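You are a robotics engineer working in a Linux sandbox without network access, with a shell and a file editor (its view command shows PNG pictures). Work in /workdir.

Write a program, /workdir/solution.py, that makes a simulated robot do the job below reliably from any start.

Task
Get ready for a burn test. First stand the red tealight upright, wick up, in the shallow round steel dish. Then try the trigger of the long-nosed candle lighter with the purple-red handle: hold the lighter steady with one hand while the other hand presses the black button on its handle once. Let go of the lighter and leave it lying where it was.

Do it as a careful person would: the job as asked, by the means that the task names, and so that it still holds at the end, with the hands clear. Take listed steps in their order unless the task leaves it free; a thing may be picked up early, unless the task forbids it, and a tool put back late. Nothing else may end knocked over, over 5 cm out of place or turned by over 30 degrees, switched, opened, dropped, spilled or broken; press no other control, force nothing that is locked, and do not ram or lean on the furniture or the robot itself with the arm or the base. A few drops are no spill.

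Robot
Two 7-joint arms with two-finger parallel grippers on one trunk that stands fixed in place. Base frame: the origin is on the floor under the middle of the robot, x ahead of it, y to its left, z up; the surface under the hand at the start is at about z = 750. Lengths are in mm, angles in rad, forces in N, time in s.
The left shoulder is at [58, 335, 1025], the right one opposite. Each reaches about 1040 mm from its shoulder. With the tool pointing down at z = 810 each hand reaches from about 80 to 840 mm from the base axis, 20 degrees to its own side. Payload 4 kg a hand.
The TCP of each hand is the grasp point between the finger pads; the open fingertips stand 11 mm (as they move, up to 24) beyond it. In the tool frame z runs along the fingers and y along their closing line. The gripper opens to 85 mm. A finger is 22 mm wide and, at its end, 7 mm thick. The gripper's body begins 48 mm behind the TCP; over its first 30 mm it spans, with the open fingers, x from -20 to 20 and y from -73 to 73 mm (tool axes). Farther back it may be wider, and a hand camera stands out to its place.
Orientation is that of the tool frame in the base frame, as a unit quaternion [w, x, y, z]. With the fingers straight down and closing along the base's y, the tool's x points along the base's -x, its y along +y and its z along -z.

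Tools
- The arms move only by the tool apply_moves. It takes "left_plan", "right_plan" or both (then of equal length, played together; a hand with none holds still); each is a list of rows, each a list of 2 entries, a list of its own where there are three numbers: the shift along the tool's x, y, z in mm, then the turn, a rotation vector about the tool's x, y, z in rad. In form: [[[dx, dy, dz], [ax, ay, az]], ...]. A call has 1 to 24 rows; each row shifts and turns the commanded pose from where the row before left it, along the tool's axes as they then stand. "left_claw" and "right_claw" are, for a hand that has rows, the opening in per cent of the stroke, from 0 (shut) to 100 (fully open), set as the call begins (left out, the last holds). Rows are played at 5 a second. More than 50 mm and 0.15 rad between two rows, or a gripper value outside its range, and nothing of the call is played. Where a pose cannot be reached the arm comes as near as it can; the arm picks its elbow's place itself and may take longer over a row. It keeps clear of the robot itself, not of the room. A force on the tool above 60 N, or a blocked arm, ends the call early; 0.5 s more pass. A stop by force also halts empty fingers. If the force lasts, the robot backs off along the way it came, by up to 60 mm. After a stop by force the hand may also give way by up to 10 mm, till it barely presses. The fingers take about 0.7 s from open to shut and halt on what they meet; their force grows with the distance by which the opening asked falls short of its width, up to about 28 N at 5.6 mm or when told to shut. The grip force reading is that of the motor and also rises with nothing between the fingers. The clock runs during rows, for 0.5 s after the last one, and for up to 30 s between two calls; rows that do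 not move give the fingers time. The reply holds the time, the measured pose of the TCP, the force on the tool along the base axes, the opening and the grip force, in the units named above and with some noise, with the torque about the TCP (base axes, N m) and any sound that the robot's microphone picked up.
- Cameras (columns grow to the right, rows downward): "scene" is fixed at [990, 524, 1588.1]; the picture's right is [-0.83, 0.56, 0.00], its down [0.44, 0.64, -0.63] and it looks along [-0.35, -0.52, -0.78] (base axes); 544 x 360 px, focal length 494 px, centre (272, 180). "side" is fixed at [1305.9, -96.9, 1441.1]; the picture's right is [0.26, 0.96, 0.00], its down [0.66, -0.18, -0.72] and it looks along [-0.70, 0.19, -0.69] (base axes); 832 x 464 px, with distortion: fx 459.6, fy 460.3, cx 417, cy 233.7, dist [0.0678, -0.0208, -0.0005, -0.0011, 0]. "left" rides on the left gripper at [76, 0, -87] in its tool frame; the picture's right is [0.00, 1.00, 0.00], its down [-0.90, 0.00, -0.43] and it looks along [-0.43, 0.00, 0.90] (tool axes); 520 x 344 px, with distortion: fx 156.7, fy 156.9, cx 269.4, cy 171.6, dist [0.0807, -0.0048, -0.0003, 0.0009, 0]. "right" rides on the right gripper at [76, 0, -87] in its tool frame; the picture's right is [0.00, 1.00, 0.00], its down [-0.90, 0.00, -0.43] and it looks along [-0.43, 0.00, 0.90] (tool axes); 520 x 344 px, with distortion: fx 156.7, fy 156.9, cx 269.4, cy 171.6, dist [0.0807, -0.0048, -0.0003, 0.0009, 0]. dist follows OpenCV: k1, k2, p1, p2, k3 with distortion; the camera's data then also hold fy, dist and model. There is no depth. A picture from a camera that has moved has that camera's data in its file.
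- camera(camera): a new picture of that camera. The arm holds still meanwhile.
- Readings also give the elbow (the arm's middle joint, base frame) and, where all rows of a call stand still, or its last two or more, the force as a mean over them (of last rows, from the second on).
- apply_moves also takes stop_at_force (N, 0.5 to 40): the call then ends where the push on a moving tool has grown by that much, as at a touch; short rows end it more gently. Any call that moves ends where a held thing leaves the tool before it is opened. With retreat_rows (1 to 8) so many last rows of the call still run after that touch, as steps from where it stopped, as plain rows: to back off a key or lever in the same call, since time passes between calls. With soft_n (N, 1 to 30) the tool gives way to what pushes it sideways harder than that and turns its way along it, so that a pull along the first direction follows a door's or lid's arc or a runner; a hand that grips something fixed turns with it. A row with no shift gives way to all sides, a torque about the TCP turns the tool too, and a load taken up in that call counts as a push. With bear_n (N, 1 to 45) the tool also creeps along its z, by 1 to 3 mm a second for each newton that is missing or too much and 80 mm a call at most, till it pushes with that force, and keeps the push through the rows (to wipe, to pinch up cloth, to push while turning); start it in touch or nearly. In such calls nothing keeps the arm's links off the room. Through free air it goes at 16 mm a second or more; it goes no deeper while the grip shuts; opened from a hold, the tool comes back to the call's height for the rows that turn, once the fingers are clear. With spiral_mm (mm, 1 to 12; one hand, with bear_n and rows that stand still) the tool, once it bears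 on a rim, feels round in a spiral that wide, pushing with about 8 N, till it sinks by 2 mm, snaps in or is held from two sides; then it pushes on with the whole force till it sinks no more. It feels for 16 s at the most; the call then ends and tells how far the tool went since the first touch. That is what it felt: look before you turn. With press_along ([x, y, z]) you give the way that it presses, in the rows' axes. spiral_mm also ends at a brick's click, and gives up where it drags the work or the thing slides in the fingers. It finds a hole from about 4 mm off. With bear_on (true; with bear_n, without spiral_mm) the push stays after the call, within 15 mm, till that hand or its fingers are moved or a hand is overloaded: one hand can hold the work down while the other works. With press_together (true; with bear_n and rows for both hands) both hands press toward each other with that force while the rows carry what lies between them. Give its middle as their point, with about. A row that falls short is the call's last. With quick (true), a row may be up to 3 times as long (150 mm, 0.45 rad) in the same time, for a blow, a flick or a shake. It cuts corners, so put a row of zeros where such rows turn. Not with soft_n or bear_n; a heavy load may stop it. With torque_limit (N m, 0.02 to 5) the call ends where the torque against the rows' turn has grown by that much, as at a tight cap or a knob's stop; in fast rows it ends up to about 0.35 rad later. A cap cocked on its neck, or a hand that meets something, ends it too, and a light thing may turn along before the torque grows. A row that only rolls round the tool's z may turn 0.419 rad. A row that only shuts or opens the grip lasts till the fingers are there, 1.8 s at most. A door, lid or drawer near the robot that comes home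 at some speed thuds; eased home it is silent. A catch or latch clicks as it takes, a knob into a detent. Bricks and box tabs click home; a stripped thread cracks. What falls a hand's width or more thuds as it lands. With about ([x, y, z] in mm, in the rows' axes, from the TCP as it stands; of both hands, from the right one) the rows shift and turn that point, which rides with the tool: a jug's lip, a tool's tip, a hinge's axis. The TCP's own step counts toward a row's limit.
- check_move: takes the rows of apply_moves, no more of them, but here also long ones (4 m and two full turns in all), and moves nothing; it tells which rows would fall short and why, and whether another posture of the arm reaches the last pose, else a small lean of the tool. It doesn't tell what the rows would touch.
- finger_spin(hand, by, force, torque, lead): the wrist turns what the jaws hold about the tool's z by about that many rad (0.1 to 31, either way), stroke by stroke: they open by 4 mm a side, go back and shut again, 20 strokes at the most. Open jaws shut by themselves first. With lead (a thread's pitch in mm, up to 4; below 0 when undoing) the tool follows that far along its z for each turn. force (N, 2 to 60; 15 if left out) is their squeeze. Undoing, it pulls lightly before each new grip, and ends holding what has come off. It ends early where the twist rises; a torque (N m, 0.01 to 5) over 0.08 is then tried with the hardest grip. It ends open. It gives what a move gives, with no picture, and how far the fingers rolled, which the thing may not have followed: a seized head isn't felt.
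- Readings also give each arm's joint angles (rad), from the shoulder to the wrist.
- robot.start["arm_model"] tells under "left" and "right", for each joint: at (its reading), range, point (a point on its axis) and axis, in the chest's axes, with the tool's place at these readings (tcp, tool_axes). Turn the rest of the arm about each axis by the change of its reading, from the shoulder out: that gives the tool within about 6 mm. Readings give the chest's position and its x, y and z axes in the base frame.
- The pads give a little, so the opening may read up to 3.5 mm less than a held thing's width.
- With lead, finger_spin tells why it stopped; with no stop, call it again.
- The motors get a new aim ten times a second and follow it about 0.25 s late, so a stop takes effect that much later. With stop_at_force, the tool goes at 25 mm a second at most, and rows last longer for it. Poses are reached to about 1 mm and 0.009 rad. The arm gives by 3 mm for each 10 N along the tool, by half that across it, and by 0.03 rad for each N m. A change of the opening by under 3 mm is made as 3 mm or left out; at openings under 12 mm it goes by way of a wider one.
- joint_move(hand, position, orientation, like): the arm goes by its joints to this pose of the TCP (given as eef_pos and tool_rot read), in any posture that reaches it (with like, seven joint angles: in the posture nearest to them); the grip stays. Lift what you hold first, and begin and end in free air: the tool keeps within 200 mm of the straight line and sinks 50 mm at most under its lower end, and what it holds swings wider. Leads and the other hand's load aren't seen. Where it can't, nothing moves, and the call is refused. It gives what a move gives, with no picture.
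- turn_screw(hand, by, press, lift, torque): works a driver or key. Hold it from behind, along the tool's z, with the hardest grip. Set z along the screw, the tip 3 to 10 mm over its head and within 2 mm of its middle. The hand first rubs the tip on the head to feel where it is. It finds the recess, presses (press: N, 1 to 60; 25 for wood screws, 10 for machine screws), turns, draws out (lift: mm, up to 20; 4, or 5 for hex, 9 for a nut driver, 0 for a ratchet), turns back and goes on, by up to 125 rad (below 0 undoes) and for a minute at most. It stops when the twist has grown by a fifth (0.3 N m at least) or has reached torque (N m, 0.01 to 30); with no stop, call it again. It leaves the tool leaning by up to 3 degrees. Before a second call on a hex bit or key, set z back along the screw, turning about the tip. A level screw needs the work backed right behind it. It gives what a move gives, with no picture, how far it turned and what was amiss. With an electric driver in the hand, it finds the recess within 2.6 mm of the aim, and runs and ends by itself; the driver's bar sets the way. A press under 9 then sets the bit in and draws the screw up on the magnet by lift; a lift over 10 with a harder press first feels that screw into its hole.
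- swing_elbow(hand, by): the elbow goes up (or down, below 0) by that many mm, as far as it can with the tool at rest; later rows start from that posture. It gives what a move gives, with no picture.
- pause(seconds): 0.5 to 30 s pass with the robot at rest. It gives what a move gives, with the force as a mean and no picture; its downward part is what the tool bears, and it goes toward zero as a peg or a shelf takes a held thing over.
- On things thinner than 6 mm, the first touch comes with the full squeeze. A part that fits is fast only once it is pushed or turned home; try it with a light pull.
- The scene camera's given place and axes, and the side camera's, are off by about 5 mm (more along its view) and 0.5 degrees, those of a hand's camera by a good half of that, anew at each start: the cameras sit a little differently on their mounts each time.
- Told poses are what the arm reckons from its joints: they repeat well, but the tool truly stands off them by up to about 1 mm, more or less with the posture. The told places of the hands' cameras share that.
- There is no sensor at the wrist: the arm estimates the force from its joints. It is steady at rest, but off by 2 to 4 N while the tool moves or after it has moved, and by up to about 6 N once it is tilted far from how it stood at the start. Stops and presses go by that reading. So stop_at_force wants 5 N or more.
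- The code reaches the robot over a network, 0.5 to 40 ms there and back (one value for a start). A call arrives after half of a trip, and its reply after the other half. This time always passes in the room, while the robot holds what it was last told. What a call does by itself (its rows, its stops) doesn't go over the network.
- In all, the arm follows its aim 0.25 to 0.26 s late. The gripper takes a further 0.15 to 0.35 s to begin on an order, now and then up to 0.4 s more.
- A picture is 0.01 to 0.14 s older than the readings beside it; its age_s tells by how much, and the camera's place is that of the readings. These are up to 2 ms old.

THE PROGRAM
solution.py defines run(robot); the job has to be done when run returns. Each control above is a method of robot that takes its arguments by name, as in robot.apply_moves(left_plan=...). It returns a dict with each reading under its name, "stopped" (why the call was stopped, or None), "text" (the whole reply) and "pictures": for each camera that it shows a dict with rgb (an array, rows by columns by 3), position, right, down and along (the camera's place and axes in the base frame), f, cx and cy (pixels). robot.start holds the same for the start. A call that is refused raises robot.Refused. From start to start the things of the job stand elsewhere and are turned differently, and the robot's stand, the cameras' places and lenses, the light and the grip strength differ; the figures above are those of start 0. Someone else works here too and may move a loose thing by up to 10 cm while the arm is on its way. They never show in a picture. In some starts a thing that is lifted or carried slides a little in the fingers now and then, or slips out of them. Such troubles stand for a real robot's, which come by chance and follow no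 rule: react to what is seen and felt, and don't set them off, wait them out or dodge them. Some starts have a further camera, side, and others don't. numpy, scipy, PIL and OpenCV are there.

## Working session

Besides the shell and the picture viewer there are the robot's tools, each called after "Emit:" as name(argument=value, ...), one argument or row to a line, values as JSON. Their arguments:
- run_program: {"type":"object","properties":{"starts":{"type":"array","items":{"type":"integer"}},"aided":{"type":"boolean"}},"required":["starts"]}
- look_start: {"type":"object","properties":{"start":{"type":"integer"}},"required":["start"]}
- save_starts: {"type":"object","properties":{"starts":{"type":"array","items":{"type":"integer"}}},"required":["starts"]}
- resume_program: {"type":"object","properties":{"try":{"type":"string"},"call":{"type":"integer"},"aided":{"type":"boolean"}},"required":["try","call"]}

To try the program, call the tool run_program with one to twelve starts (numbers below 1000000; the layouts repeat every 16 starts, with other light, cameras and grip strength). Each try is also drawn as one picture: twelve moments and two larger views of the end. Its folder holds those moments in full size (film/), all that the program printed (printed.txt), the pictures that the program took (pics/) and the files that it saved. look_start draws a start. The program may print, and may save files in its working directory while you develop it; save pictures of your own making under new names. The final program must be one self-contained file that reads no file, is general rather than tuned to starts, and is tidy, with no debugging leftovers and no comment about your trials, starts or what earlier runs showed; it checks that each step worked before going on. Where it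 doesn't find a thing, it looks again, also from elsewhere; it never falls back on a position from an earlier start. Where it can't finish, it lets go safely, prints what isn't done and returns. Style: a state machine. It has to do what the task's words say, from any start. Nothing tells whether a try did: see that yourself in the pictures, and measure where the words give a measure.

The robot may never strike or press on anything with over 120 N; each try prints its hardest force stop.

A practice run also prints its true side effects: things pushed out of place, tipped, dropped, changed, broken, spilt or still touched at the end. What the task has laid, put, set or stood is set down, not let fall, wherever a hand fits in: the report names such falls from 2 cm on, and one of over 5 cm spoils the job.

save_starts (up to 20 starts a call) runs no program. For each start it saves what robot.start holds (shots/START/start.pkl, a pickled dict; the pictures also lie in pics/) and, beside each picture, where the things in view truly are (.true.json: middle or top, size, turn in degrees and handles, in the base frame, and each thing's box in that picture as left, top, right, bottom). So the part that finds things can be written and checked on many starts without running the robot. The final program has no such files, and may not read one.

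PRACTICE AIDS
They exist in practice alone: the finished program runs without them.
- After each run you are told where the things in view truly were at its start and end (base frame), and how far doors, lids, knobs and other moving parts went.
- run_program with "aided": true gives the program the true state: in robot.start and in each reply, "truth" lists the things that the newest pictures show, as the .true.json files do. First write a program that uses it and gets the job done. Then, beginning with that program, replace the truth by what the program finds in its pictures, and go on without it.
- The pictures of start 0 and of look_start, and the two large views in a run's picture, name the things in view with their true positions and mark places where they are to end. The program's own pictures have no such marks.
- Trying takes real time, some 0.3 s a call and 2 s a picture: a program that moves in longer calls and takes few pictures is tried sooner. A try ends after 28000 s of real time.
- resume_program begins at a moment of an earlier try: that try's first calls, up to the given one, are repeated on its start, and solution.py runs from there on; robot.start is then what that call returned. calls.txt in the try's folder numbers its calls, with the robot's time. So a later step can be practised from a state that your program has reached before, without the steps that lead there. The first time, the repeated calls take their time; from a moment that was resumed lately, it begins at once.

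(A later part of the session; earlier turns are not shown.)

```bash
cd /workdir && cat build.sh && wc -l src/*.py solution.py && cat src/1_base.py
```

```text
#!/bin/sh
cd /workdir
if [ "$1" = debug ]; then cat src/*.py debug.py > solution.py; else cat src/*.py > solution.py; fi
python3 -m py_compile solution.py && wc -l solution.py
   265 src/1_base.py
   292 src/2_see.py
   202 src/3_plan.py
   433 src/4_job.py
  1192 solution.py
  2384 total
"""Stand the red tealight in the steel dish, then try the candle lighter's trigger once.

The program is a state machine (class Job). Below it lie three layers: the geometry of the
arms and hands, the finding of things in pictures, and the choice of hand poses.
Lengths are in mm, angles in rad and forces in N; places are in the base frame.
"""
import itertools
from collections import Counter, namedtuple
from enum import Enum

import cv2
import numpy as np
from scipy import ndimage
from scipy.optimize import least_squares
from scipy.spatial.transform import Rotation

HANDS = ("left", "right")
OTHER = {"left": "right", "right": "left"}
UP = np.array([0.0, 0.0, 1.0])

TABLE = 750.0                                   # height of the work top
AREA = ((440.0, -560.0), (1140.0, 560.0))       # the part of it that is searched
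INBOARD = 660.0                                 # things are put aside no nearer than this x
WALL = 545.0                                    # the arms stay to the right of this y

TEALIGHT_WIDTH, TEALIGHT_FACE = 38.0, 14.0      # the face is the red wax, above the foot
DISH_RADIUS, DISH_RIM, DISH_FLOOR = 55.5, 14.0, 4.0
BUTT, FRONT, NOSE = -86.0, 24.0, 119.0          # along the lighter, from its button
HANDLE_WIDTH, HANDLE_HEIGHT = 24.0, 26.0
BUTTON_RADIUS, BUTTON_TOP = 6.5, 32.0

STROKE = 85.0
TEALIGHT_GAP, HANDLE_GAP = 58.0, 48.0           # openings with which the fingers approach
TIP_CLEARANCE = 3.0                             # of gripping fingertips over the thing's foot


# ---------------------------------------------------------------- geometry

def unit(vector):
    vector = np.asarray(vector, float)
    return vector / np.linalg.norm(vector, axis=-1, keepdims=True)


def distance(a, b):
    """Distance in plan."""
    return float(np.hypot(a[0] - b[0], a[1] - b[1]))


def turn(vector):
    return Rotation.from_rotvec(vector).as_matrix()


def turn_between(a, b):
    """The rotation vector, in the axes of a, that turns a into b."""
    return Rotation.from_matrix(a.T @ b).as_rotvec()


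def heading(angle):
    return np.array([np.cos(angle), np.sin(angle), 0.0])


def bearing(vector):
    return float(np.arctan2(vector[1], vector[0]))


def wrapped(angle):
    return (angle + np.pi) % (2 * np.pi) - np.pi


def lattice(*axes):
    return np.stack(np.meshgrid(*axes, indexing="ij"), -1)


def cheapest(things, cost):
    return min(things, key=cost, default=None)


def ring(radius, height, count=16):
    angles = np.arange(count) * 2 * np.pi / count
    return np.c_[radius * np.cos(angles), radius * np.sin(angles), np.full(count, height)]


def off_segment(points, a, b):
    """Distance of points from the segment a-b."""
    along = np.clip((points - a) @ (b - a) / max((b - a) @ (b - a), 1e-9), 0, 1)
    return np.linalg.norm(points - a - along[..., None] * (b - a), axis=-1)


def stance(azimuth, lean, roll=0.0):
    """Tool axes with the fingers tipped from straight down toward an azimuth.

    Without roll the fingers close level and the hand's camera is on the upper side.
    """
    return turn(UP * azimuth) @ turn([0, np.pi - lean, 0]) @ turn(UP * (roll + np.pi))


class Pose(namedtuple("Pose", "pos rot")):
    def shifted(self, by):
        return Pose(self.pos + by, self.rot)

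    def withdrawn(self, up, back=0.0):
        """Raised, and drawn back along the fingers."""
        return self.shifted(UP * up - self.rot[:, 2] * back)

    def place(self, local):
        return self.pos + local @ self.rot.T

    def local(self, points):
        return (points - self.pos) @ self.rot

    def toward(self, goal, share):
        swing = turn(turn_between(self.rot, goal.rot) * share)
        return Pose(self.pos + (goal.pos - self.pos) * share, self.rot @ swing)

    def line_to(self, goal, step):
        """Poses on the straight way to the goal, each within one row of the one before."""
        angle = np.linalg.norm(turn_between(self.rot, goal.rot))
        count = int(np.ceil(max(np.linalg.norm(goal.pos - self.pos) / step, angle / 0.14, 1)))
        return [self.toward(goal, (k + 1) / count) for k in range(count)]


class Lighter(namedtuple("Lighter", "foot yaw")):
    """foot is the point of the table under the button; yaw points along the nose."""

    def at(self, along, height=0.0):
        return self.foot + heading(self.yaw) * along + UP * height

    def pose(self):
        return Pose(self.foot, turn(UP * self.yaw))

    def offset_from(self, other):
        return max(distance(self.at(end), other.at(end)) for end in (BUTT, FRONT))


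def tip_reach(opening):
    """How far the fingertips stand beyond the TCP; they swing forward as they shut."""
    return float(np.sqrt(57.0 ** 2 - (opening / 2 - 6.5) ** 2) - 33.1)


def fingertips_at(point, azimuth, lean, roll, opening):
    """The pose that has the fingertips' lowest edge level with the point and their end over it."""
    half = 11.0 if abs(np.cos(roll)) > 0.5 else 7.0
    edge = point - heading(azimuth) * half * max(0.0, 1 - lean / 0.7)
    from_tcp = stance(azimuth, lean) @ [-half, 0, tip_reach(opening)]
    return Pose(edge - from_tcp, stance(azimuth, lean, roll))


class Shape:
    """The hand at one opening, as boxes in the tool frame."""

    def __init__(self, opening):
        gap, tip = opening / 2, tip_reach(opening)
        wide = max(66.0, gap + 33)
        finger = [((-11, gap, tip - 38), (11, gap + 7.5, tip)),
                  ((-8, gap, tip - 38), (8, gap + 14, tip - 8)),
                  ((-14, gap - 2, tip - 56), (14, gap + 33, tip - 38)),
                  ((-20, gap * 0.7, tip - 72), (20, (gap + wide) / 2 + 19, tip - 56))]
        mirrored = [((lo[0], -hi[1], lo[2]), (hi[0], -lo[1], hi[2])) for lo, hi in finger]
        body = [((-20, -wide, -92), (20, wide, -48)),
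                ((-58, -20, -122), (-20, 20, -68)),
                ((35, -15, -120), (102, 15, -80)),
                ((30, -48, -170), (92, 48, -132))]
        self.boxes = np.array(finger + mirrored + body, float)
        self.parts = [self.edges(lo, hi) for lo, hi in self.boxes]
        self.points = np.vstack(self.parts)

    @staticmethod
    def edges(lo, hi):
        points = lattice(*[np.linspace(a, b, int((b - a) / 16) + 2) for a, b in zip(lo, hi)])
        return points[(np.isclose(points, lo) | np.isclose(points, hi)).sum(-1) >= 2]


class Body:
    """A hand and its arm at one place: the hand's boxes and a chain of balls."""

    def __init__(self, pose, shape, joints):
        self.pose, self.shape = pose, shape
        self.points = pose.place(shape.points)
        shoulder, elbow, wrist = joints[1], joints[3], joints[5]
        self.balls = np.vstack([np.linspace(pose.place(np.array([0, 0, -112.0])), wrist, 9),
                                np.linspace(wrist, elbow, 8), np.linspace(elbow, shoulder, 8)])
        self.radii = np.r_[42.0, 44.0, [48.0] * 5, 55.0, 66.0, [66.0] * 16]

    def gap_to(self, points, radii=0.0):
        """Least distance from this body to balls; below zero where they overlap."""
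        local = self.pose.local(points)[:, None]
        beyond = np.maximum(self.shape.boxes[:, 0] - local, local - self.shape.boxes[:, 1])
        boxes = np.linalg.norm(np.maximum(beyond, 0), axis=2) + np.minimum(beyond.max(2), 0)
        balls = np.linalg.norm(points[:, None] - self.balls, axis=2) - self.radii
        return float((np.minimum(boxes.min(1), balls.min(1)) - radii).min())

    def clearance(self, other, enough=-np.inf):
        """Least distance to another body; the search ends once it is under `enough`."""
        least = np.inf
        for body, points, radii in ((self, other.balls, other.radii), (other, self.balls, self.radii),
                                    (self, other.points, 0.0), (other, self.points, 0.0)):
            least = min(least, body.gap_to(points, radii))
            if least < enough:
                break
        return least

    def leftmost(self):
        return max(self.points[:, 1].max(), (self.balls[:, 1] + self.radii).max())


class Arm:
    """Kinematics of one arm, for many postures at a time."""

    EASY = np.array([0.0, 0.9, -0.2, 1.2, 0.0, 1.0, 0.0])

    def __init__(self, hand, start):
        model = start["arm_model"][hand]
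        chest = np.array(start["chest axes"])
        self.at, self.limits = np.array(model["at"]), np.array(model["range"])
        self.axes = unit(np.array(model["axis"]) @ chest)
        self.points = np.array(model["point"] + [model["tcp"]]) @ chest + start["chest position"]
        self.tool = Rotation.from_matrix((np.array(model["tool_axes"]) @ chest).T).as_matrix()
        self.shoulder = self.points[1]

    def forward(self, angles):
        """The joints' points with the TCP last, the joints' axes, and the tool's axes."""
        angles = np.atleast_2d(angles)
        rot = np.tile(np.eye(3), (len(angles), 1, 1))
        points, axes = [np.tile(self.points[0], (len(angles), 1))], []
        for j in range(7):
            axes.append(rot @ self.axes[j])
            rot = rot @ turn(np.outer(angles[:, j] - self.at[j], self.axes[j]))
            points.append(points[-1] + rot @ (self.points[j + 1] - self.points[j]))
        return np.stack(points, 1), np.stack(axes, 1), rot @ self.tool

    def inverse(self, poses):
        """Elbow-up postures for the poses: angles, joint points, and which are well in reach."""
        pos, rot = np.array([p.pos for p in poses]), np.array([p.rot for p in poses])
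        angles = np.tile(self.EASY, (len(poses), 1))
        for _ in range(30):
            points, axes, tool = self.forward(angles)
            fingers = tool[:, None, :, 2]
            error = np.c_[(pos - points[:, 7]) / 300, np.cross(tool[:, :, 2], rot[:, :, 2]),
                          0.05 * (self.EASY[2] - angles[:, 2])]
            effect = np.concatenate([np.cross(axes, points[:, 7:] - points[:, :7]) / 300,
                                     axes - fingers * (axes * fingers).sum(2, keepdims=True),
                                     np.zeros((len(poses), 7, 1))], 2)
            effect[:, 2, 6] = 0.05
            step = np.linalg.solve(effect @ effect.transpose(0, 2, 1) + 1e-3 * np.eye(7),
                                   effect @ error[:, :, None])[:, :, 0]
            angles += step * 0.3 / np.maximum(np.abs(step).max(1, keepdims=True), 0.3)
            angles = np.clip(angles, self.limits[:, 0] + 0.1, self.limits[:, 1] - 0.1)
        points, axes, tool = self.forward(angles)
        roll = np.arctan2((np.cross(tool[:, :, 0], rot[:, :, 0]) * axes[:, 6]).sum(1),
                          (tool[:, :, 0] * rot[:, :, 0]).sum(1))
        angles[:, 6] = wrapped(angles[:, 6] + roll)
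        reached = ((np.linalg.norm(pos - points[:, 7], axis=1) < 1)
                   & ((tool[:, :, 2] * rot[:, :, 2]).sum(1) > 0.9999)
                   & (angles[:, 3] > 0.28) & (np.abs(angles[:, 6]) < self.limits[6, 1] - 0.3))
        return angles, points, reached

    def body(self, angles, shape):
        points, _, tools = self.forward(angles)
        return Body(Pose(points[0, 7], tools[0]), shape, points[0])

    def sweep(self, first, last, shape):
        """The bodies along the even turn of all joints from one posture to another."""
        count = int(np.abs(np.subtract(last, first)).sum() / 0.06) + 2
        points, _, tools = self.forward(np.linspace(first, last, count))
        return [Body(Pose(p[7], tool), shape, p) for p, tool in zip(points, tools)]
```

```bash
cd /workdir && cat src/2_see.py
```

```text
# ---------------------------------------------------------------- seeing

# Edges of one side of the open gripper that the hand's own camera sees, in the tool frame.
GRIPPER_EDGES = np.array([
    [(-11, 42.6, -22), (-11, 42.6, 7)], [(-9, 42.6, 9), (9, 42.6, 9)],
    [(11, 43.5, 8.7), (11, 48.5, 8.7)], [(7, 55.7, -22), (7, 55.7, 0)],
    [(11, 0, -50.7), (11, 7, -49)], [(11, 7, -49), (11, 14, -49)],
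    [(11, 15.5, -52), (11, 21, -55.5)], [(11, 23, -55.7), (11, 31, -45)],
    [(11, 53, -28.3), (11, 57, -33)], [(11, 66, -33.7), (11, 72, -34)],
    [(11, 75, -39), (11, 74, -50)]])

RED, PURPLE = (-16, 22), (-65, -6)                          # hues of the wax and of the handle

Sighting = namedtuple("Sighting", "what quality away")      # away: from the camera


class View:
    """A picture with its camera's geometry and a mask of what the robot itself hides."""

    def __init__(self, picture, shift=0.0, bodies=()):
        self.origin = np.array(picture["position"]) + shift
        self.axes = np.array([picture["right"], picture["down"], picture["along"]])
        self.focal = np.array([picture["f"], picture.get("fy", picture["f"])])
        self.centre = np.array([picture["cx"], picture["cy"]]) - 0.5
        self.dist = np.array(picture.get("dist", np.zeros(5)), float)

        rgb = picture["rgb"].astype(np.float32) / 255
        high, low = rgb.max(2), rgb.min(2)
        neutral = rgb[(high - low < 0.2 * high) & (high > 0.12) & (high < 0.95)]
        if len(neutral):
            rgb /= np.median(neutral / neutral[:, 1:2], axis=0)
        self.rgb = cv2.GaussianBlur(rgb, (0, 0), 0.6)
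        self.light = np.log(self.rgb.mean(2) + 0.08)
        r, g, b = cv2.split(self.rgb)
        self.red = r - g - 1.5 * np.maximum(g - b, 0)
        self.pink = self.red / (r + 0.15)
        r, g, b = cv2.split(cv2.GaussianBlur(rgb, (0, 0), 1.0))
        self.hue = 60 * (g - b) / np.maximum(r - np.minimum(g, b), 0.01)
        self.colourful = np.ptp(self.rgb, axis=2) / (self.rgb.max(2) + 0.1)
        self.free = self.unhidden(bodies)

    def unhidden(self, bodies):
        clouds = []
        corners = lattice(*[(-0.75, 0.75)] * 3).reshape(-1, 3)
        for body in bodies:
            parts, balls = body.shape.parts, list(zip(body.balls, body.radii))
            if np.linalg.norm(self.origin - body.pose.pos) < 150:
                parts, balls = parts[:-3], []
            clouds += [body.pose.place(part) for part in parts]
            clouds += [centre + corners * radius for centre, radius in balls]
        mask = np.ones(self.light.shape, np.float32)
        for cloud in clouds:
            cloud = cloud[(cloud - self.origin) @ self.axes[2] > 10]
            if len(cloud) > 2:
                cv2.fillConvexPoly(mask, cv2.convexHull(self.project(cloud).astype(np.int32)), 0)
        return cv2.erode(mask, np.ones((5, 5)), borderValue=0)

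    def project(self, points):
        local = (points - self.origin) @ self.axes.T
        flat = np.clip(local[..., :2] / np.maximum(local[..., 2:], 1e-3), -1.9, 1.9)
        x, y = flat[..., 0], flat[..., 1]
        k1, k2, p1, p2, k3 = self.dist
        r2 = x * x + y * y
        gain = 1 + r2 * (k1 + r2 * (k2 + r2 * k3))
        return np.stack([x * gain + 2 * p1 * x * y + p2 * (r2 + 2 * x * x),
                         y * gain + 2 * p2 * x * y + p1 * (r2 + 2 * y * y)], -1) * self.focal + self.centre

    def onto(self, pixels, height):
        """Where the pixels' rays meet a level plane."""
        flat = ((pixels - self.centre) / self.focal).reshape(-1, 1, 2)
        flat = cv2.undistortPointsIter(flat, np.eye(3), self.dist, None, None, (3, 20, 1e-6))[:, 0]
        rays = np.c_[flat, np.ones(len(flat))] @ self.axes
        return self.origin + rays * (height - self.origin[2]) / np.minimum(rays[:, 2:], -1e-3)

    def read(self, image, pixels):
        return ndimage.map_coordinates(image, [pixels[..., 1], pixels[..., 0]], order=1)

    def sample(self, image, points):
        return self.read(image, self.project(points))

    def away(self, point):
        return float(np.linalg.norm(point - self.origin))

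    def blur_at(self, point):
        """The size of a pixel at that point."""
        return self.away(point) / self.focal[0]

    def outlines(self, lowest_hue, highest_hue):
        """The outline of each reddish patch of such a hue, as sub-pixel points."""
        mask = (self.pink > 0.11) & (self.hue > lowest_hue) & (self.hue < highest_hue)
        labels, _ = ndimage.label(ndimage.binary_closing(mask))
        for label, box in enumerate(ndimage.find_objects(labels), 1):
            box = tuple(slice(max(s.start - 4, 0), s.stop + 4) for s in box)
            patch = labels[box] == label
            if patch.sum() < 20:
                continue
            core = ndimage.binary_erosion(patch & (self.pink[box] > 0.5 * np.median(self.pink[box][patch])))
            if not core.any():
                continue
            away, inner = ndimage.distance_transform_edt(~core, return_indices=True)
            share = np.minimum(self.red[box] / self.red[box][tuple(inner)], 1) * (away < 4)
            fine = cv2.resize(share, None, fx=3, fy=3) > 0.5
            contours, _ = cv2.findContours(fine.astype(np.uint8), cv2.RETR_LIST, cv2.CHAIN_APPROX_NONE)
            if contours:
                points = (np.vstack(contours)[:, 0] - 1) / 3 + [box[1].start, box[0].start]
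                yield points[::len(points) // 200 + 1]


def in_area(point):
    return bool(np.all(point[:2] > AREA[0]) and np.all(point[:2] < AREA[1]))


def outside(pixels, cloud):
    """Signed distance of pixels from the convex outline of a projected solid."""
    hull = cloud[cv2.convexHull(cloud.astype(np.float32), returnPoints=False)[:, 0]]
    edge = np.roll(hull, -1, 0) - hull
    return ((pixels[:, None] - hull) * unit(np.c_[edge[:, 1], -edge[:, 0]] + 1e-9)).sum(2).max(1)


def mount_error(picture, pose):
    """How far a hand's camera sits from its told place, from how it sees the open gripper."""
    view = View(picture)
    edges = pose.place(np.vstack([GRIPPER_EDGES, GRIPPER_EDGES * [1, -1, 1]]))
    slope = np.dstack([cv2.Sobel(view.light, -1, 1, 0), cv2.Sobel(view.light, -1, 0, 1)]) / 8
    courses = unit(view.project(edges[:, 1]) - view.project(edges[:, 0]))
    contrasts = [np.tanh(np.abs(slope @ [y, -x]) / 0.08) for x, y in courses]
    best = np.zeros(3)
    for span, count in ((13, 27), (1.5, 13)):
        shifts = best + lattice(*[np.linspace(-span, span, count)] * 3).reshape(-1, 3)
        scores = np.mean([view.sample(contrast, np.linspace(a, b, 6) - shifts[:, None]).mean(1)
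                          for contrast, (a, b) in zip(contrasts, edges)], 0)
        best = shifts[scores.argmax()]
    return best @ pose.rot, float(scores.max())


def tealights_in(view, foot=TABLE):
    """Red discs that face up, as the face of a tealight that stands at that height does."""
    found, radius = [], TEALIGHT_WIDTH / 2
    for pixels in view.outlines(*RED):
        rim = view.onto(pixels, foot + TEALIGHT_FACE)[:, :2]
        middle = np.r_[rim.mean(0), foot]
        if not in_area(middle) or not 25 < np.ptp(rim, axis=0).max() < 55:
            continue
        blur = view.blur_at(middle)
        fit = least_squares(
            lambda p: np.r_[np.linalg.norm(rim - p[:2], axis=1) - p[2], p[2] - radius],
            [*middle[:2], radius], loss="cauchy", f_scale=0.6 * blur)
        spokes = (rim - fit.x[:2])[np.abs(fit.fun[:-1]) < max(1.5, 0.8 * blur)]
        sectors = np.floor(np.arctan2(spokes[:, 1], spokes[:, 0]) * 8 / np.pi)
        quality = len(set(sectors)) / 16
        if quality > 0.5 and abs(fit.x[2] - radius) < 2 + 0.7 * blur:
            found.append(Sighting(np.r_[fit.x[:2], foot], quality, view.away(middle)))
    return found


def rounded_box(low, high, radius):
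    steps = [s for s in itertools.product((-1, 0, 1), repeat=3) if any(s)]
    return np.array([np.where(np.greater(corner, 0), np.subtract(high, radius), np.add(low, radius))
                     + radius * unit(step)
                     for corner in itertools.product((-1, 1), repeat=3)
                     for step in steps if min(np.multiply(step, corner)) >= 0])


HANDLE = rounded_box((BUTT, -HANDLE_WIDTH / 2, 0), (FRONT, HANDLE_WIDTH / 2, HANDLE_HEIGHT), 6)
BUTTON = np.vstack([ring(BUTTON_RADIUS, HANDLE_HEIGHT), ring(BUTTON_RADIUS, BUTTON_TOP)])


def fit_lighter(view, pixels, guess):
    """Fit the outline of the handle, less that of its button, to purple outline points."""
    def misfit(p):
        pose = Lighter(np.r_[p[:2], TABLE], p[2] / 100).pose()
        return np.maximum(outside(pixels, view.project(pose.place(HANDLE))),
                          -outside(pixels, view.project(pose.place(BUTTON))))

    values = np.r_[guess.foot[:2], guess.yaw * 100]
    tolerance = max(1.3, 2.0 / view.blur_at(guess.foot))
    for softness in (2 * tolerance, 0.6 * tolerance):
        fit = least_squares(misfit, values, loss="cauchy", f_scale=softness, max_nfev=25)
        values = fit.x
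    lighter = Lighter(np.r_[values[:2], TABLE], wrapped(values[2] / 100))
    return Sighting(lighter, float(np.mean(np.abs(fit.fun) < tolerance)), view.away(lighter.foot))


def lighters_in(view):
    """Purple handles that are seen whole, each with the gap that its black button leaves."""
    found = []
    for pixels in view.outlines(*PURPLE):
        plan = view.onto(pixels, TABLE + 0.6 * HANDLE_HEIGHT)[:, :2]
        centre, sides, angle = cv2.minAreaRect(plan.astype(np.float32))
        middle = np.r_[centre, TABLE]
        if not (in_area(middle) and 85 < max(sides) < 170 and 14 < min(sides) < 70):
            continue
        axis = np.radians(angle) + (np.pi / 2 if sides[1] > sides[0] else 0)
        fits = [fit_lighter(view, pixels, Lighter(middle - heading(yaw) * (BUTT + FRONT) / 2, yaw))
                for yaw in (axis, axis + np.pi)]
        spots = np.array([fit.what.at(0, BUTTON_TOP - 2) for fit in fits])
        purple = view.sample(view.red, spots)
        best = fits[purple.argmin()]
        if best.quality > 0.6 and purple.min() < 0.6 * purple.max() and view.sample(view.free, spots).min() > 0.5:
            found.append(best)
    return found


def lighter_near(view, guess):
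    """Refine a known place of the lighter, of which the hands may hide a part."""
    pixels = np.vstack([np.empty((0, 2)), *view.outlines(*PURPLE)])
    handle = view.project(guess.pose().place(HANDLE))
    pixels = pixels[(outside(pixels, handle) < 12) & (view.read(view.free, pixels) > 0.5)]
    if len(pixels) < 40:
        return None
    fit = fit_lighter(view, pixels, guess)
    spots = np.array([fit.what.at(0, BUTTON_TOP - 2), fit.what.at(12, HANDLE_HEIGHT), fit.what.at(-12, HANDLE_HEIGHT)])
    purple = view.sample(view.red, spots)
    return fit if fit.quality > 0.6 and purple[0] < 0.4 * purple[1:].max() else None


def dish_in(view, around=None):
    """The best grey disc of the dish's size with a sharp rim, anywhere or around a point."""
    low, high = np.array(AREA) if around is None else (around[:2] - 200, around[:2] + 200)
    cell = 3.0 if around is None else 2.0
    plan = lattice(np.arange(low[0], high[0], cell), np.arange(low[1], high[1], cell), [TABLE + DISH_RIM])[:, :, 0]
    pixels = view.project(plan)
    free = (view.read(view.free, pixels) > 0.99).astype(np.float32)
    slope = np.dstack(np.gradient(cv2.GaussianBlur(view.read(view.light, pixels), (0, 0), 1.0))) / cell
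    steep = np.linalg.norm(slope, axis=2)
    slope /= steep[..., None] + 1e-6
    strength = np.tanh(steep / 0.03) * free

    # An edge counts for the rim as far as it faces the middle: cos of twice the angle between.
    reach = int(DISH_RADIUS / cell) + 4
    spokes = lattice(*[np.arange(-reach, reach + 1) * cell] * 2)
    radius, twice = np.linalg.norm(spokes, axis=2), 2 * np.arctan2(spokes[..., 1], spokes[..., 0])
    rim, floor = np.exp(-0.5 * ((radius - DISH_RADIUS) / 2) ** 2), radius < DISH_RADIUS - 6

    def gather(image, kernel, total):
        return cv2.filter2D(image.astype(np.float32), -1, (kernel / total).astype(np.float32),
                            borderType=cv2.BORDER_CONSTANT)

    facing = (gather(strength * (slope[..., 0] ** 2 - slope[..., 1] ** 2), rim * np.cos(twice), rim.sum())
              + gather(strength * 2 * slope[..., 0] * slope[..., 1], rim * np.sin(twice), rim.sum()))
    coloured = (view.read(view.colourful, pixels) > 0.2) & (view.read(view.pink, pixels) < 0.05)
    scores = (facing / np.maximum(gather(free, rim, rim.sum()), 0.7)
              - gather(coloured * free, floor, floor.sum()))
    best = np.unravel_index(scores.argmax(), scores.shape)
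    middle = np.r_[plan[best][:2], TABLE + DISH_FLOOR]
    return [Sighting(middle, float(scores[best]), view.away(middle))] if scores[best] > 0.4 else []


class Relief:
    """Heights over the table. Space is taken where no view sees bare table through it."""

    CELL, LEVELS = 5.0, np.arange(5.0, 80.0, 10.0)

    def __init__(self, views):
        self.plan = lattice(*[np.arange(a, b, self.CELL) for a, b in zip(*AREA)], [TABLE])[:, :, 0]
        space = self.plan + UP * self.LEVELS[:, None, None, None]
        taken, empty = np.zeros(space.shape[:3], bool), np.zeros(space.shape[:3], bool)
        for view in views:
            pixels = view.project(self.plan)
            seen = view.read(view.free, pixels) > 0.99
            light = view.read(view.light, pixels)
            usual = cv2.medianBlur(np.uint8(np.clip(light + 2.8, 0, 3) * 85), 25) / 85 - 2.8
            things = seen & ((view.read(view.colourful, pixels) > 0.17) | (np.abs(light - usual) > 0.45))
            things = ndimage.binary_opening(things, np.ones((3, 3)))
            things = ndimage.binary_erosion(ndimage.binary_dilation(things, iterations=4), iterations=2)
            behind = view.origin + (space - view.origin) * (view.origin[2] - TABLE) / (view.origin[2] - space[..., 2:])
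            taken |= self.lookup(things, behind)
            empty |= self.lookup(seen & ~things, behind)
        self.height = 10.0 * np.cumprod(taken & ~empty, axis=0).sum(0)

    def lookup(self, grid, points):
        cells = np.round((points[..., :2] - AREA[0]) / self.CELL).astype(int)
        inside = np.all((cells >= 0) & (cells < grid.shape), axis=-1)
        cells = np.where(inside[..., None], cells, 0)
        return grid[cells[..., 0], cells[..., 1]] * inside

    def paint(self, a, b, radius, height):
        """Give a known thing, all within the radius of the segment a-b, its true height."""
        self.height[off_segment(self.plan[..., :2], a[:2], b[:2]) < radius] = height

    def intrusion(self, points, margin=0.0):
        """How deep the points reach into what stands on the table, with a margin over it."""
        height = self.lookup(self.height, points)
        return float(np.max((TABLE + height + margin - points[..., 2]) * (height > 0), initial=0.0))

    def closeness(self, points):
        """A cost that grows as the points come near to what stands on the table."""
        around = np.vstack([points + offset for offset in ring(10.0, 0.0, 6)])
        touching = self.intrusion(points, 3)
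        return (touching > 0) + touching / 30 + self.intrusion(around, 8) / 100
```

```bash
cd /workdir && cat src/3_plan.py
```

```text
# ---------------------------------------------------------------- choosing poses

PARKS = {"left": Pose(np.array([560.0, 370.0, 1020.0]), stance(-0.3, 0.65)),
         "right": Pose(np.array([560.0, -370.0, 1020.0]), stance(0.3, 0.65))}
LOOKOUTS = [(hand, Pose(np.array([x, side * y, 980.0]), stance(side * azimuth, lean)))
            for x, y, azimuth, lean in ((760, 140, -0.2, 0.7), (520, 100, -0.4, 0.15), (740, 340, 0.0, 0.6))
            for hand, side in zip(HANDS, (1, -1))]


class Aim(namedtuple("Aim", "hand azimuth lean roll along", defaults=(0.0, 0.0))):
    """How a hand stands to the place that its fingertips go to."""

    def is_like(self, other):
        return ((self.hand, self.roll, self.along) == (other.hand, other.roll, other.along)
                and abs(wrapped(self.azimuth - other.azimuth)) < 0.4 and abs(self.lean - other.lean) < 0.15)

    def on_tealight(self, foot):
        return fingertips_at(foot + UP * TIP_CLEARANCE, self.azimuth, self.lean, self.roll, TEALIGHT_WIDTH)

    def on_handle(self, lighter):
        """Here the azimuth counts from the lighter's nose, and along from its button."""
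        return fingertips_at(lighter.at(self.along, TIP_CLEARANCE + 1), self.azimuth + lighter.yaw,
                             self.lean, self.roll, HANDLE_WIDTH)

    def on_button(self, lighter):
        return fingertips_at(lighter.at(0, BUTTON_TOP), self.azimuth, self.lean, self.roll, 0.0)


Option = namedtuple("Option", "cost aim body hovering")     # hovering: the joint angles at hover()


def hover(pose):
    """From where a hand looks at its work before it goes down to it."""
    return pose.withdrawn(30, 60)


class Planner:
    """Chooses hand poses that are in easy reach and clear of things and of the other arm."""

    def __init__(self, arms, relief, failed):
        self.arms, self.relief, self.failed = arms, relief, failed
        self.parked = {hand: arms[hand].inverse([PARKS[hand]])[0][0] for hand in HANDS}

    def is_clear(self, bodies, other, wall=WALL):
        """Whether a hand's way keeps off the wall, what stands on the table and the other arm."""
        wall = max(wall, bodies[0].leftmost() + 40)
        return all(body.leftmost() < wall and body.points[:, 2].min() > TABLE + BUTTON_TOP + 4
                   and self.relief.intrusion(body.points) == 0
                   and body.clearance(other, 6) >= 6 for body in bodies)

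    def comes_from_park(self, option, other=None):
        """Whether the hand can swing in from its park, past the other hand (parked, if not given)."""
        hand = option.aim.hand
        other = other or self.arms[OTHER[hand]].body(self.parked[OTHER[hand]], Shape(STROKE))
        return self.is_clear(self.arms[hand].sweep(self.parked[hand], option.hovering, option.body.shape), other)

    def rated(self, wishes, opening, width):
        """The feasible ones of (cost, aim, pose), cheapest first.

        A strained arm, closeness to things and likeness to an aim that has failed add to the cost.
        """
        costs, aims, poses = zip(*wishes)
        arm = self.arms[aims[0].hand]
        angles, joints, reached = arm.inverse(poses)
        hovering, _, hovers = arm.inverse([hover(pose) for pose in poses])
        opened, shut = Shape(opening), Shape(width)
        behind_fingers = shut.points[:, 2] < -40
        options = []
        for k in np.flatnonzero(reached & hovers & (np.abs(angles - hovering).max(1) < 1)):
            body = Body(poses[k], shut, joints[k])
            if body.leftmost() < WALL and body.points[behind_fingers, 2].min() > TABLE + 18:
                stretch = max(0.0, 0.7 - min(angles[k, 3], hovering[k, 3]))
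                straight_wrist = max(0.0, 0.35 - angles[k, 5])
                closeness = self.relief.closeness(poses[k].place(opened.points))
                failures = sum(aims[k].is_like(aim) for aim in self.failed)
                cost = costs[k] + 6 * stretch ** 2 + 3 * straight_wrist ** 2 + closeness + 0.25 * failures
                options.append(Option(cost, aims[k], body, hovering[k]))
        return sorted(options, key=lambda option: option.cost)

    def best_take(self, takes, puts, kept):
        """The aim that takes a thing best, if it must be put down with kept(aim) unchanged."""
        put_costs = {kept(put.aim): put.cost for put in reversed(puts)}
        takes = [take for take in takes if kept(take.aim) in put_costs]
        takes.sort(key=lambda take: take.cost + put_costs[kept(take.aim)])
        return next((take.aim for take in takes[:40] if self.comes_from_park(take)), None)

    # The tealight

    def tealight_options(self, hand, foot, leans):
        outward = bearing(foot - self.arms[hand].shoulder)
        wishes = []
        for lean, aside in itertools.product(leans, np.linspace(-1.5, 1.5, 13)):
            aim = Aim(hand, outward + aside, lean)
            wishes.append((0.5 * lean ** 2 + 0.05 * aside ** 2, aim, aim.on_tealight(foot)))
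        return self.rated(wishes, TEALIGHT_GAP, TEALIGHT_GAP)

    def tealight_grip(self, tealight, goal):
        """The aim with which one hand can take the tealight and then stand it at the goal."""
        takes, puts = ([option for hand in HANDS for option in self.tealight_options(hand, foot, np.linspace(0, 1, 11))]
                       for foot in (tealight, goal))
        return self.best_take(takes, puts, lambda aim: (aim.hand, aim.lean))

    def set_down(self, grip, goal):
        """The aim at the goal; with the lean of the grip, the tealight stays upright."""
        best = cheapest(self.tealight_options(grip.hand, goal, [grip.lean]),
                        lambda put: put.cost + 0.03 * abs(put.aim.azimuth - grip.azimuth))
        return best and best.aim

    def free_spot(self):
        """A bare place of the table that is in easy reach of both hands."""
        spots = lattice(INBOARD + np.arange(20, 200, 20), np.arange(-200, 201, 20), [TABLE]).reshape(-1, 3)
        around = np.vstack([ring(radius, 0.0) for radius in (10, 25, 40, 55)])
        return cheapest([spot for spot in spots if self.relief.intrusion(spot + around) == 0],
                        lambda spot: max(distance(spot, arm.shoulder) for arm in self.arms.values()))

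    def tealight_way(self, hand, start, end, foot):
        """A way that stays low and leads over bare table; foot is the tealight's, in the tool frame."""
        outline, around = ring(TEALIGHT_WIDTH / 2 + 2, 0.0, 10), ring(10.0, 0.0, 6)[:, None]
        points = np.vstack([Shape(TEALIGHT_WIDTH).points, foot + outline @ end.rot])
        courses = [[start, end]]
        for lane, share in itertools.product(np.arange(INBOARD, 900, 25), (0.0, 0.25, 0.5)):
            bends = [start.toward(end, share), start.toward(end, 1 - share)]
            courses.append([start, *[bend.shifted([lane - bend.pos[0], 0, 0]) for bend in bends], end])
        ways = []
        for course in courses:
            way = [start] + [pose for a, b in zip(course, course[1:]) for pose in a.line_to(b, 17)]
            lifts = [self.relief.intrusion(pose.place(points) + around, 8) for pose in way]
            below = sum(self.relief.lookup(self.relief.height, pose.place(foot) + outline).max() for pose in way)
            ways.append((len(way) + (sum(lifts) + below) / 3,
                         list(map(Pose.withdrawn, way, ndimage.maximum_filter1d(lifts, 3)))))
        ways.sort(key=lambda way: way[0])
        return next((way for _, way in ways if self.arms[hand].inverse(way)[2].all()), ways[0][1])

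    # The lighter

    def handle_options(self, hand, lighter, alongs):
        """Grips across the handle; the hand leans only along it, so that the pads lie flat."""
        wishes = []
        for along, azimuth, lean, roll in itertools.product(alongs, (0.0, np.pi), np.linspace(0, 0.96, 9), (0.0, np.pi)):
            if lean > 0 or roll == 0:
                aim = Aim(hand, azimuth, lean, roll, along)
                cost = abs(along - alongs[0]) / 300 + 0.4 * lean ** 2 + 0.5 * lean * np.sin(roll / 2)
                wishes.append((cost, aim, aim.on_handle(lighter)))
        return self.rated(wishes, HANDLE_GAP, HANDLE_WIDTH)

    def press_options(self, hand, lighter):
        outward = bearing(lighter.foot - self.arms[hand].shoulder)
        wishes = []
        for lean, aside, roll in itertools.product(np.linspace(0, 0.9, 7), np.radians(np.arange(-180, 180, 20)),
                                                   np.arange(4) * np.pi / 2):
            if (lean > 0 or roll == 0) and (lean < 0.5 or abs(np.sin(roll)) < 0.5):
                aim = Aim(hand, outward + aside, lean, roll)
                wishes.append((lean ** 2 + 0.5 * lean * np.sin(roll / 2), aim, aim.on_button(lighter)))
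        return self.rated(wishes, 0.0, 0.0)

    def can_press(self, press, holder, margin):
        return press.body.clearance(holder, margin) >= margin and self.comes_from_park(press, holder)

    def lighter_hold(self, lighter, dearest):
        """The hold on the handle that leaves the other hand the best way to the button."""
        pairs = [(hold, press) for hand in HANDS
                 for hold, press in itertools.product(self.handle_options(hand, lighter, (-68.0, -52.0)),
                                                      self.press_options(OTHER[hand], lighter))
                 if hold.cost + press.cost < dearest]
        pairs.sort(key=lambda pair: pair[0].cost + pair[1].cost)
        return next((hold.aim for hold, press in pairs
                     if self.can_press(press, hold.body, 14) and self.comes_from_park(hold)), None)

    def button_press(self, hand, lighter, holder):
        options = self.press_options(hand, lighter)
        return next((press.aim for margin in (12, 6) for press in options
                     if self.can_press(press, holder, margin)), None)

    def lighter_grip(self, lighter, goal):
        """The aim with which one hand can take the lighter and lay it at the goal."""
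        takes, puts = ([option for hand in HANDS for option in self.handle_options(hand, place, (-25.0, -50.0, -5.0))]
                       for place in (lighter, goal))
        return self.best_take(takes, puts, lambda aim: aim)

    def lighter_lift(self, lighter, goal):
        """The least lift with which the lighter passes over all that stands on its way."""
        underside = lattice(np.arange(BUTT - 15, NOSE + 20, 10), (-25, -10, 10, 25), [0]).reshape(-1, 3)
        way = [lighter.pose(), *lighter.pose().line_to(goal.pose(), 10)]
        return 6 + max(self.relief.intrusion(pose.place(underside)) for pose in way)

    def easier_place(self, lighter):
        """A near place for the lighter where both hands can get at it."""
        middle, places = (BUTT + FRONT) / 2, []
        room = lattice(np.arange(BUTT - 30, NOSE + 30, 10), np.arange(-40, 41, 10), [0]).reshape(-1, 3)
        for dx, dy, swing in itertools.product(range(-160, 81, 40), range(-120, 121, 40), np.arange(-6, 7) * 0.3):
            yaw = wrapped(lighter.yaw + swing)
            place = Lighter(lighter.at(middle) + [dx, dy, 0] - heading(yaw) * middle, yaw)
            if (abs(yaw) < 1.6 and min(place.at(BUTT)[0], place.foot[0]) > INBOARD
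                    and self.relief.intrusion(place.pose().place(room)) == 0):
                awkward = max(0, place.foot[0] - 720) / 100 + max(0, abs(yaw) - 1.3)
                lift = self.lighter_lift(lighter, place)
                places.append((awkward + np.hypot(dx, dy) / 400 + abs(swing) / 4 + lift / 50, place))
        places.sort(key=lambda place: place[0])
        return next((place for _, place in places[:40]
                     if self.lighter_grip(lighter, place) and self.lighter_hold(place, 1.0)), None)
```

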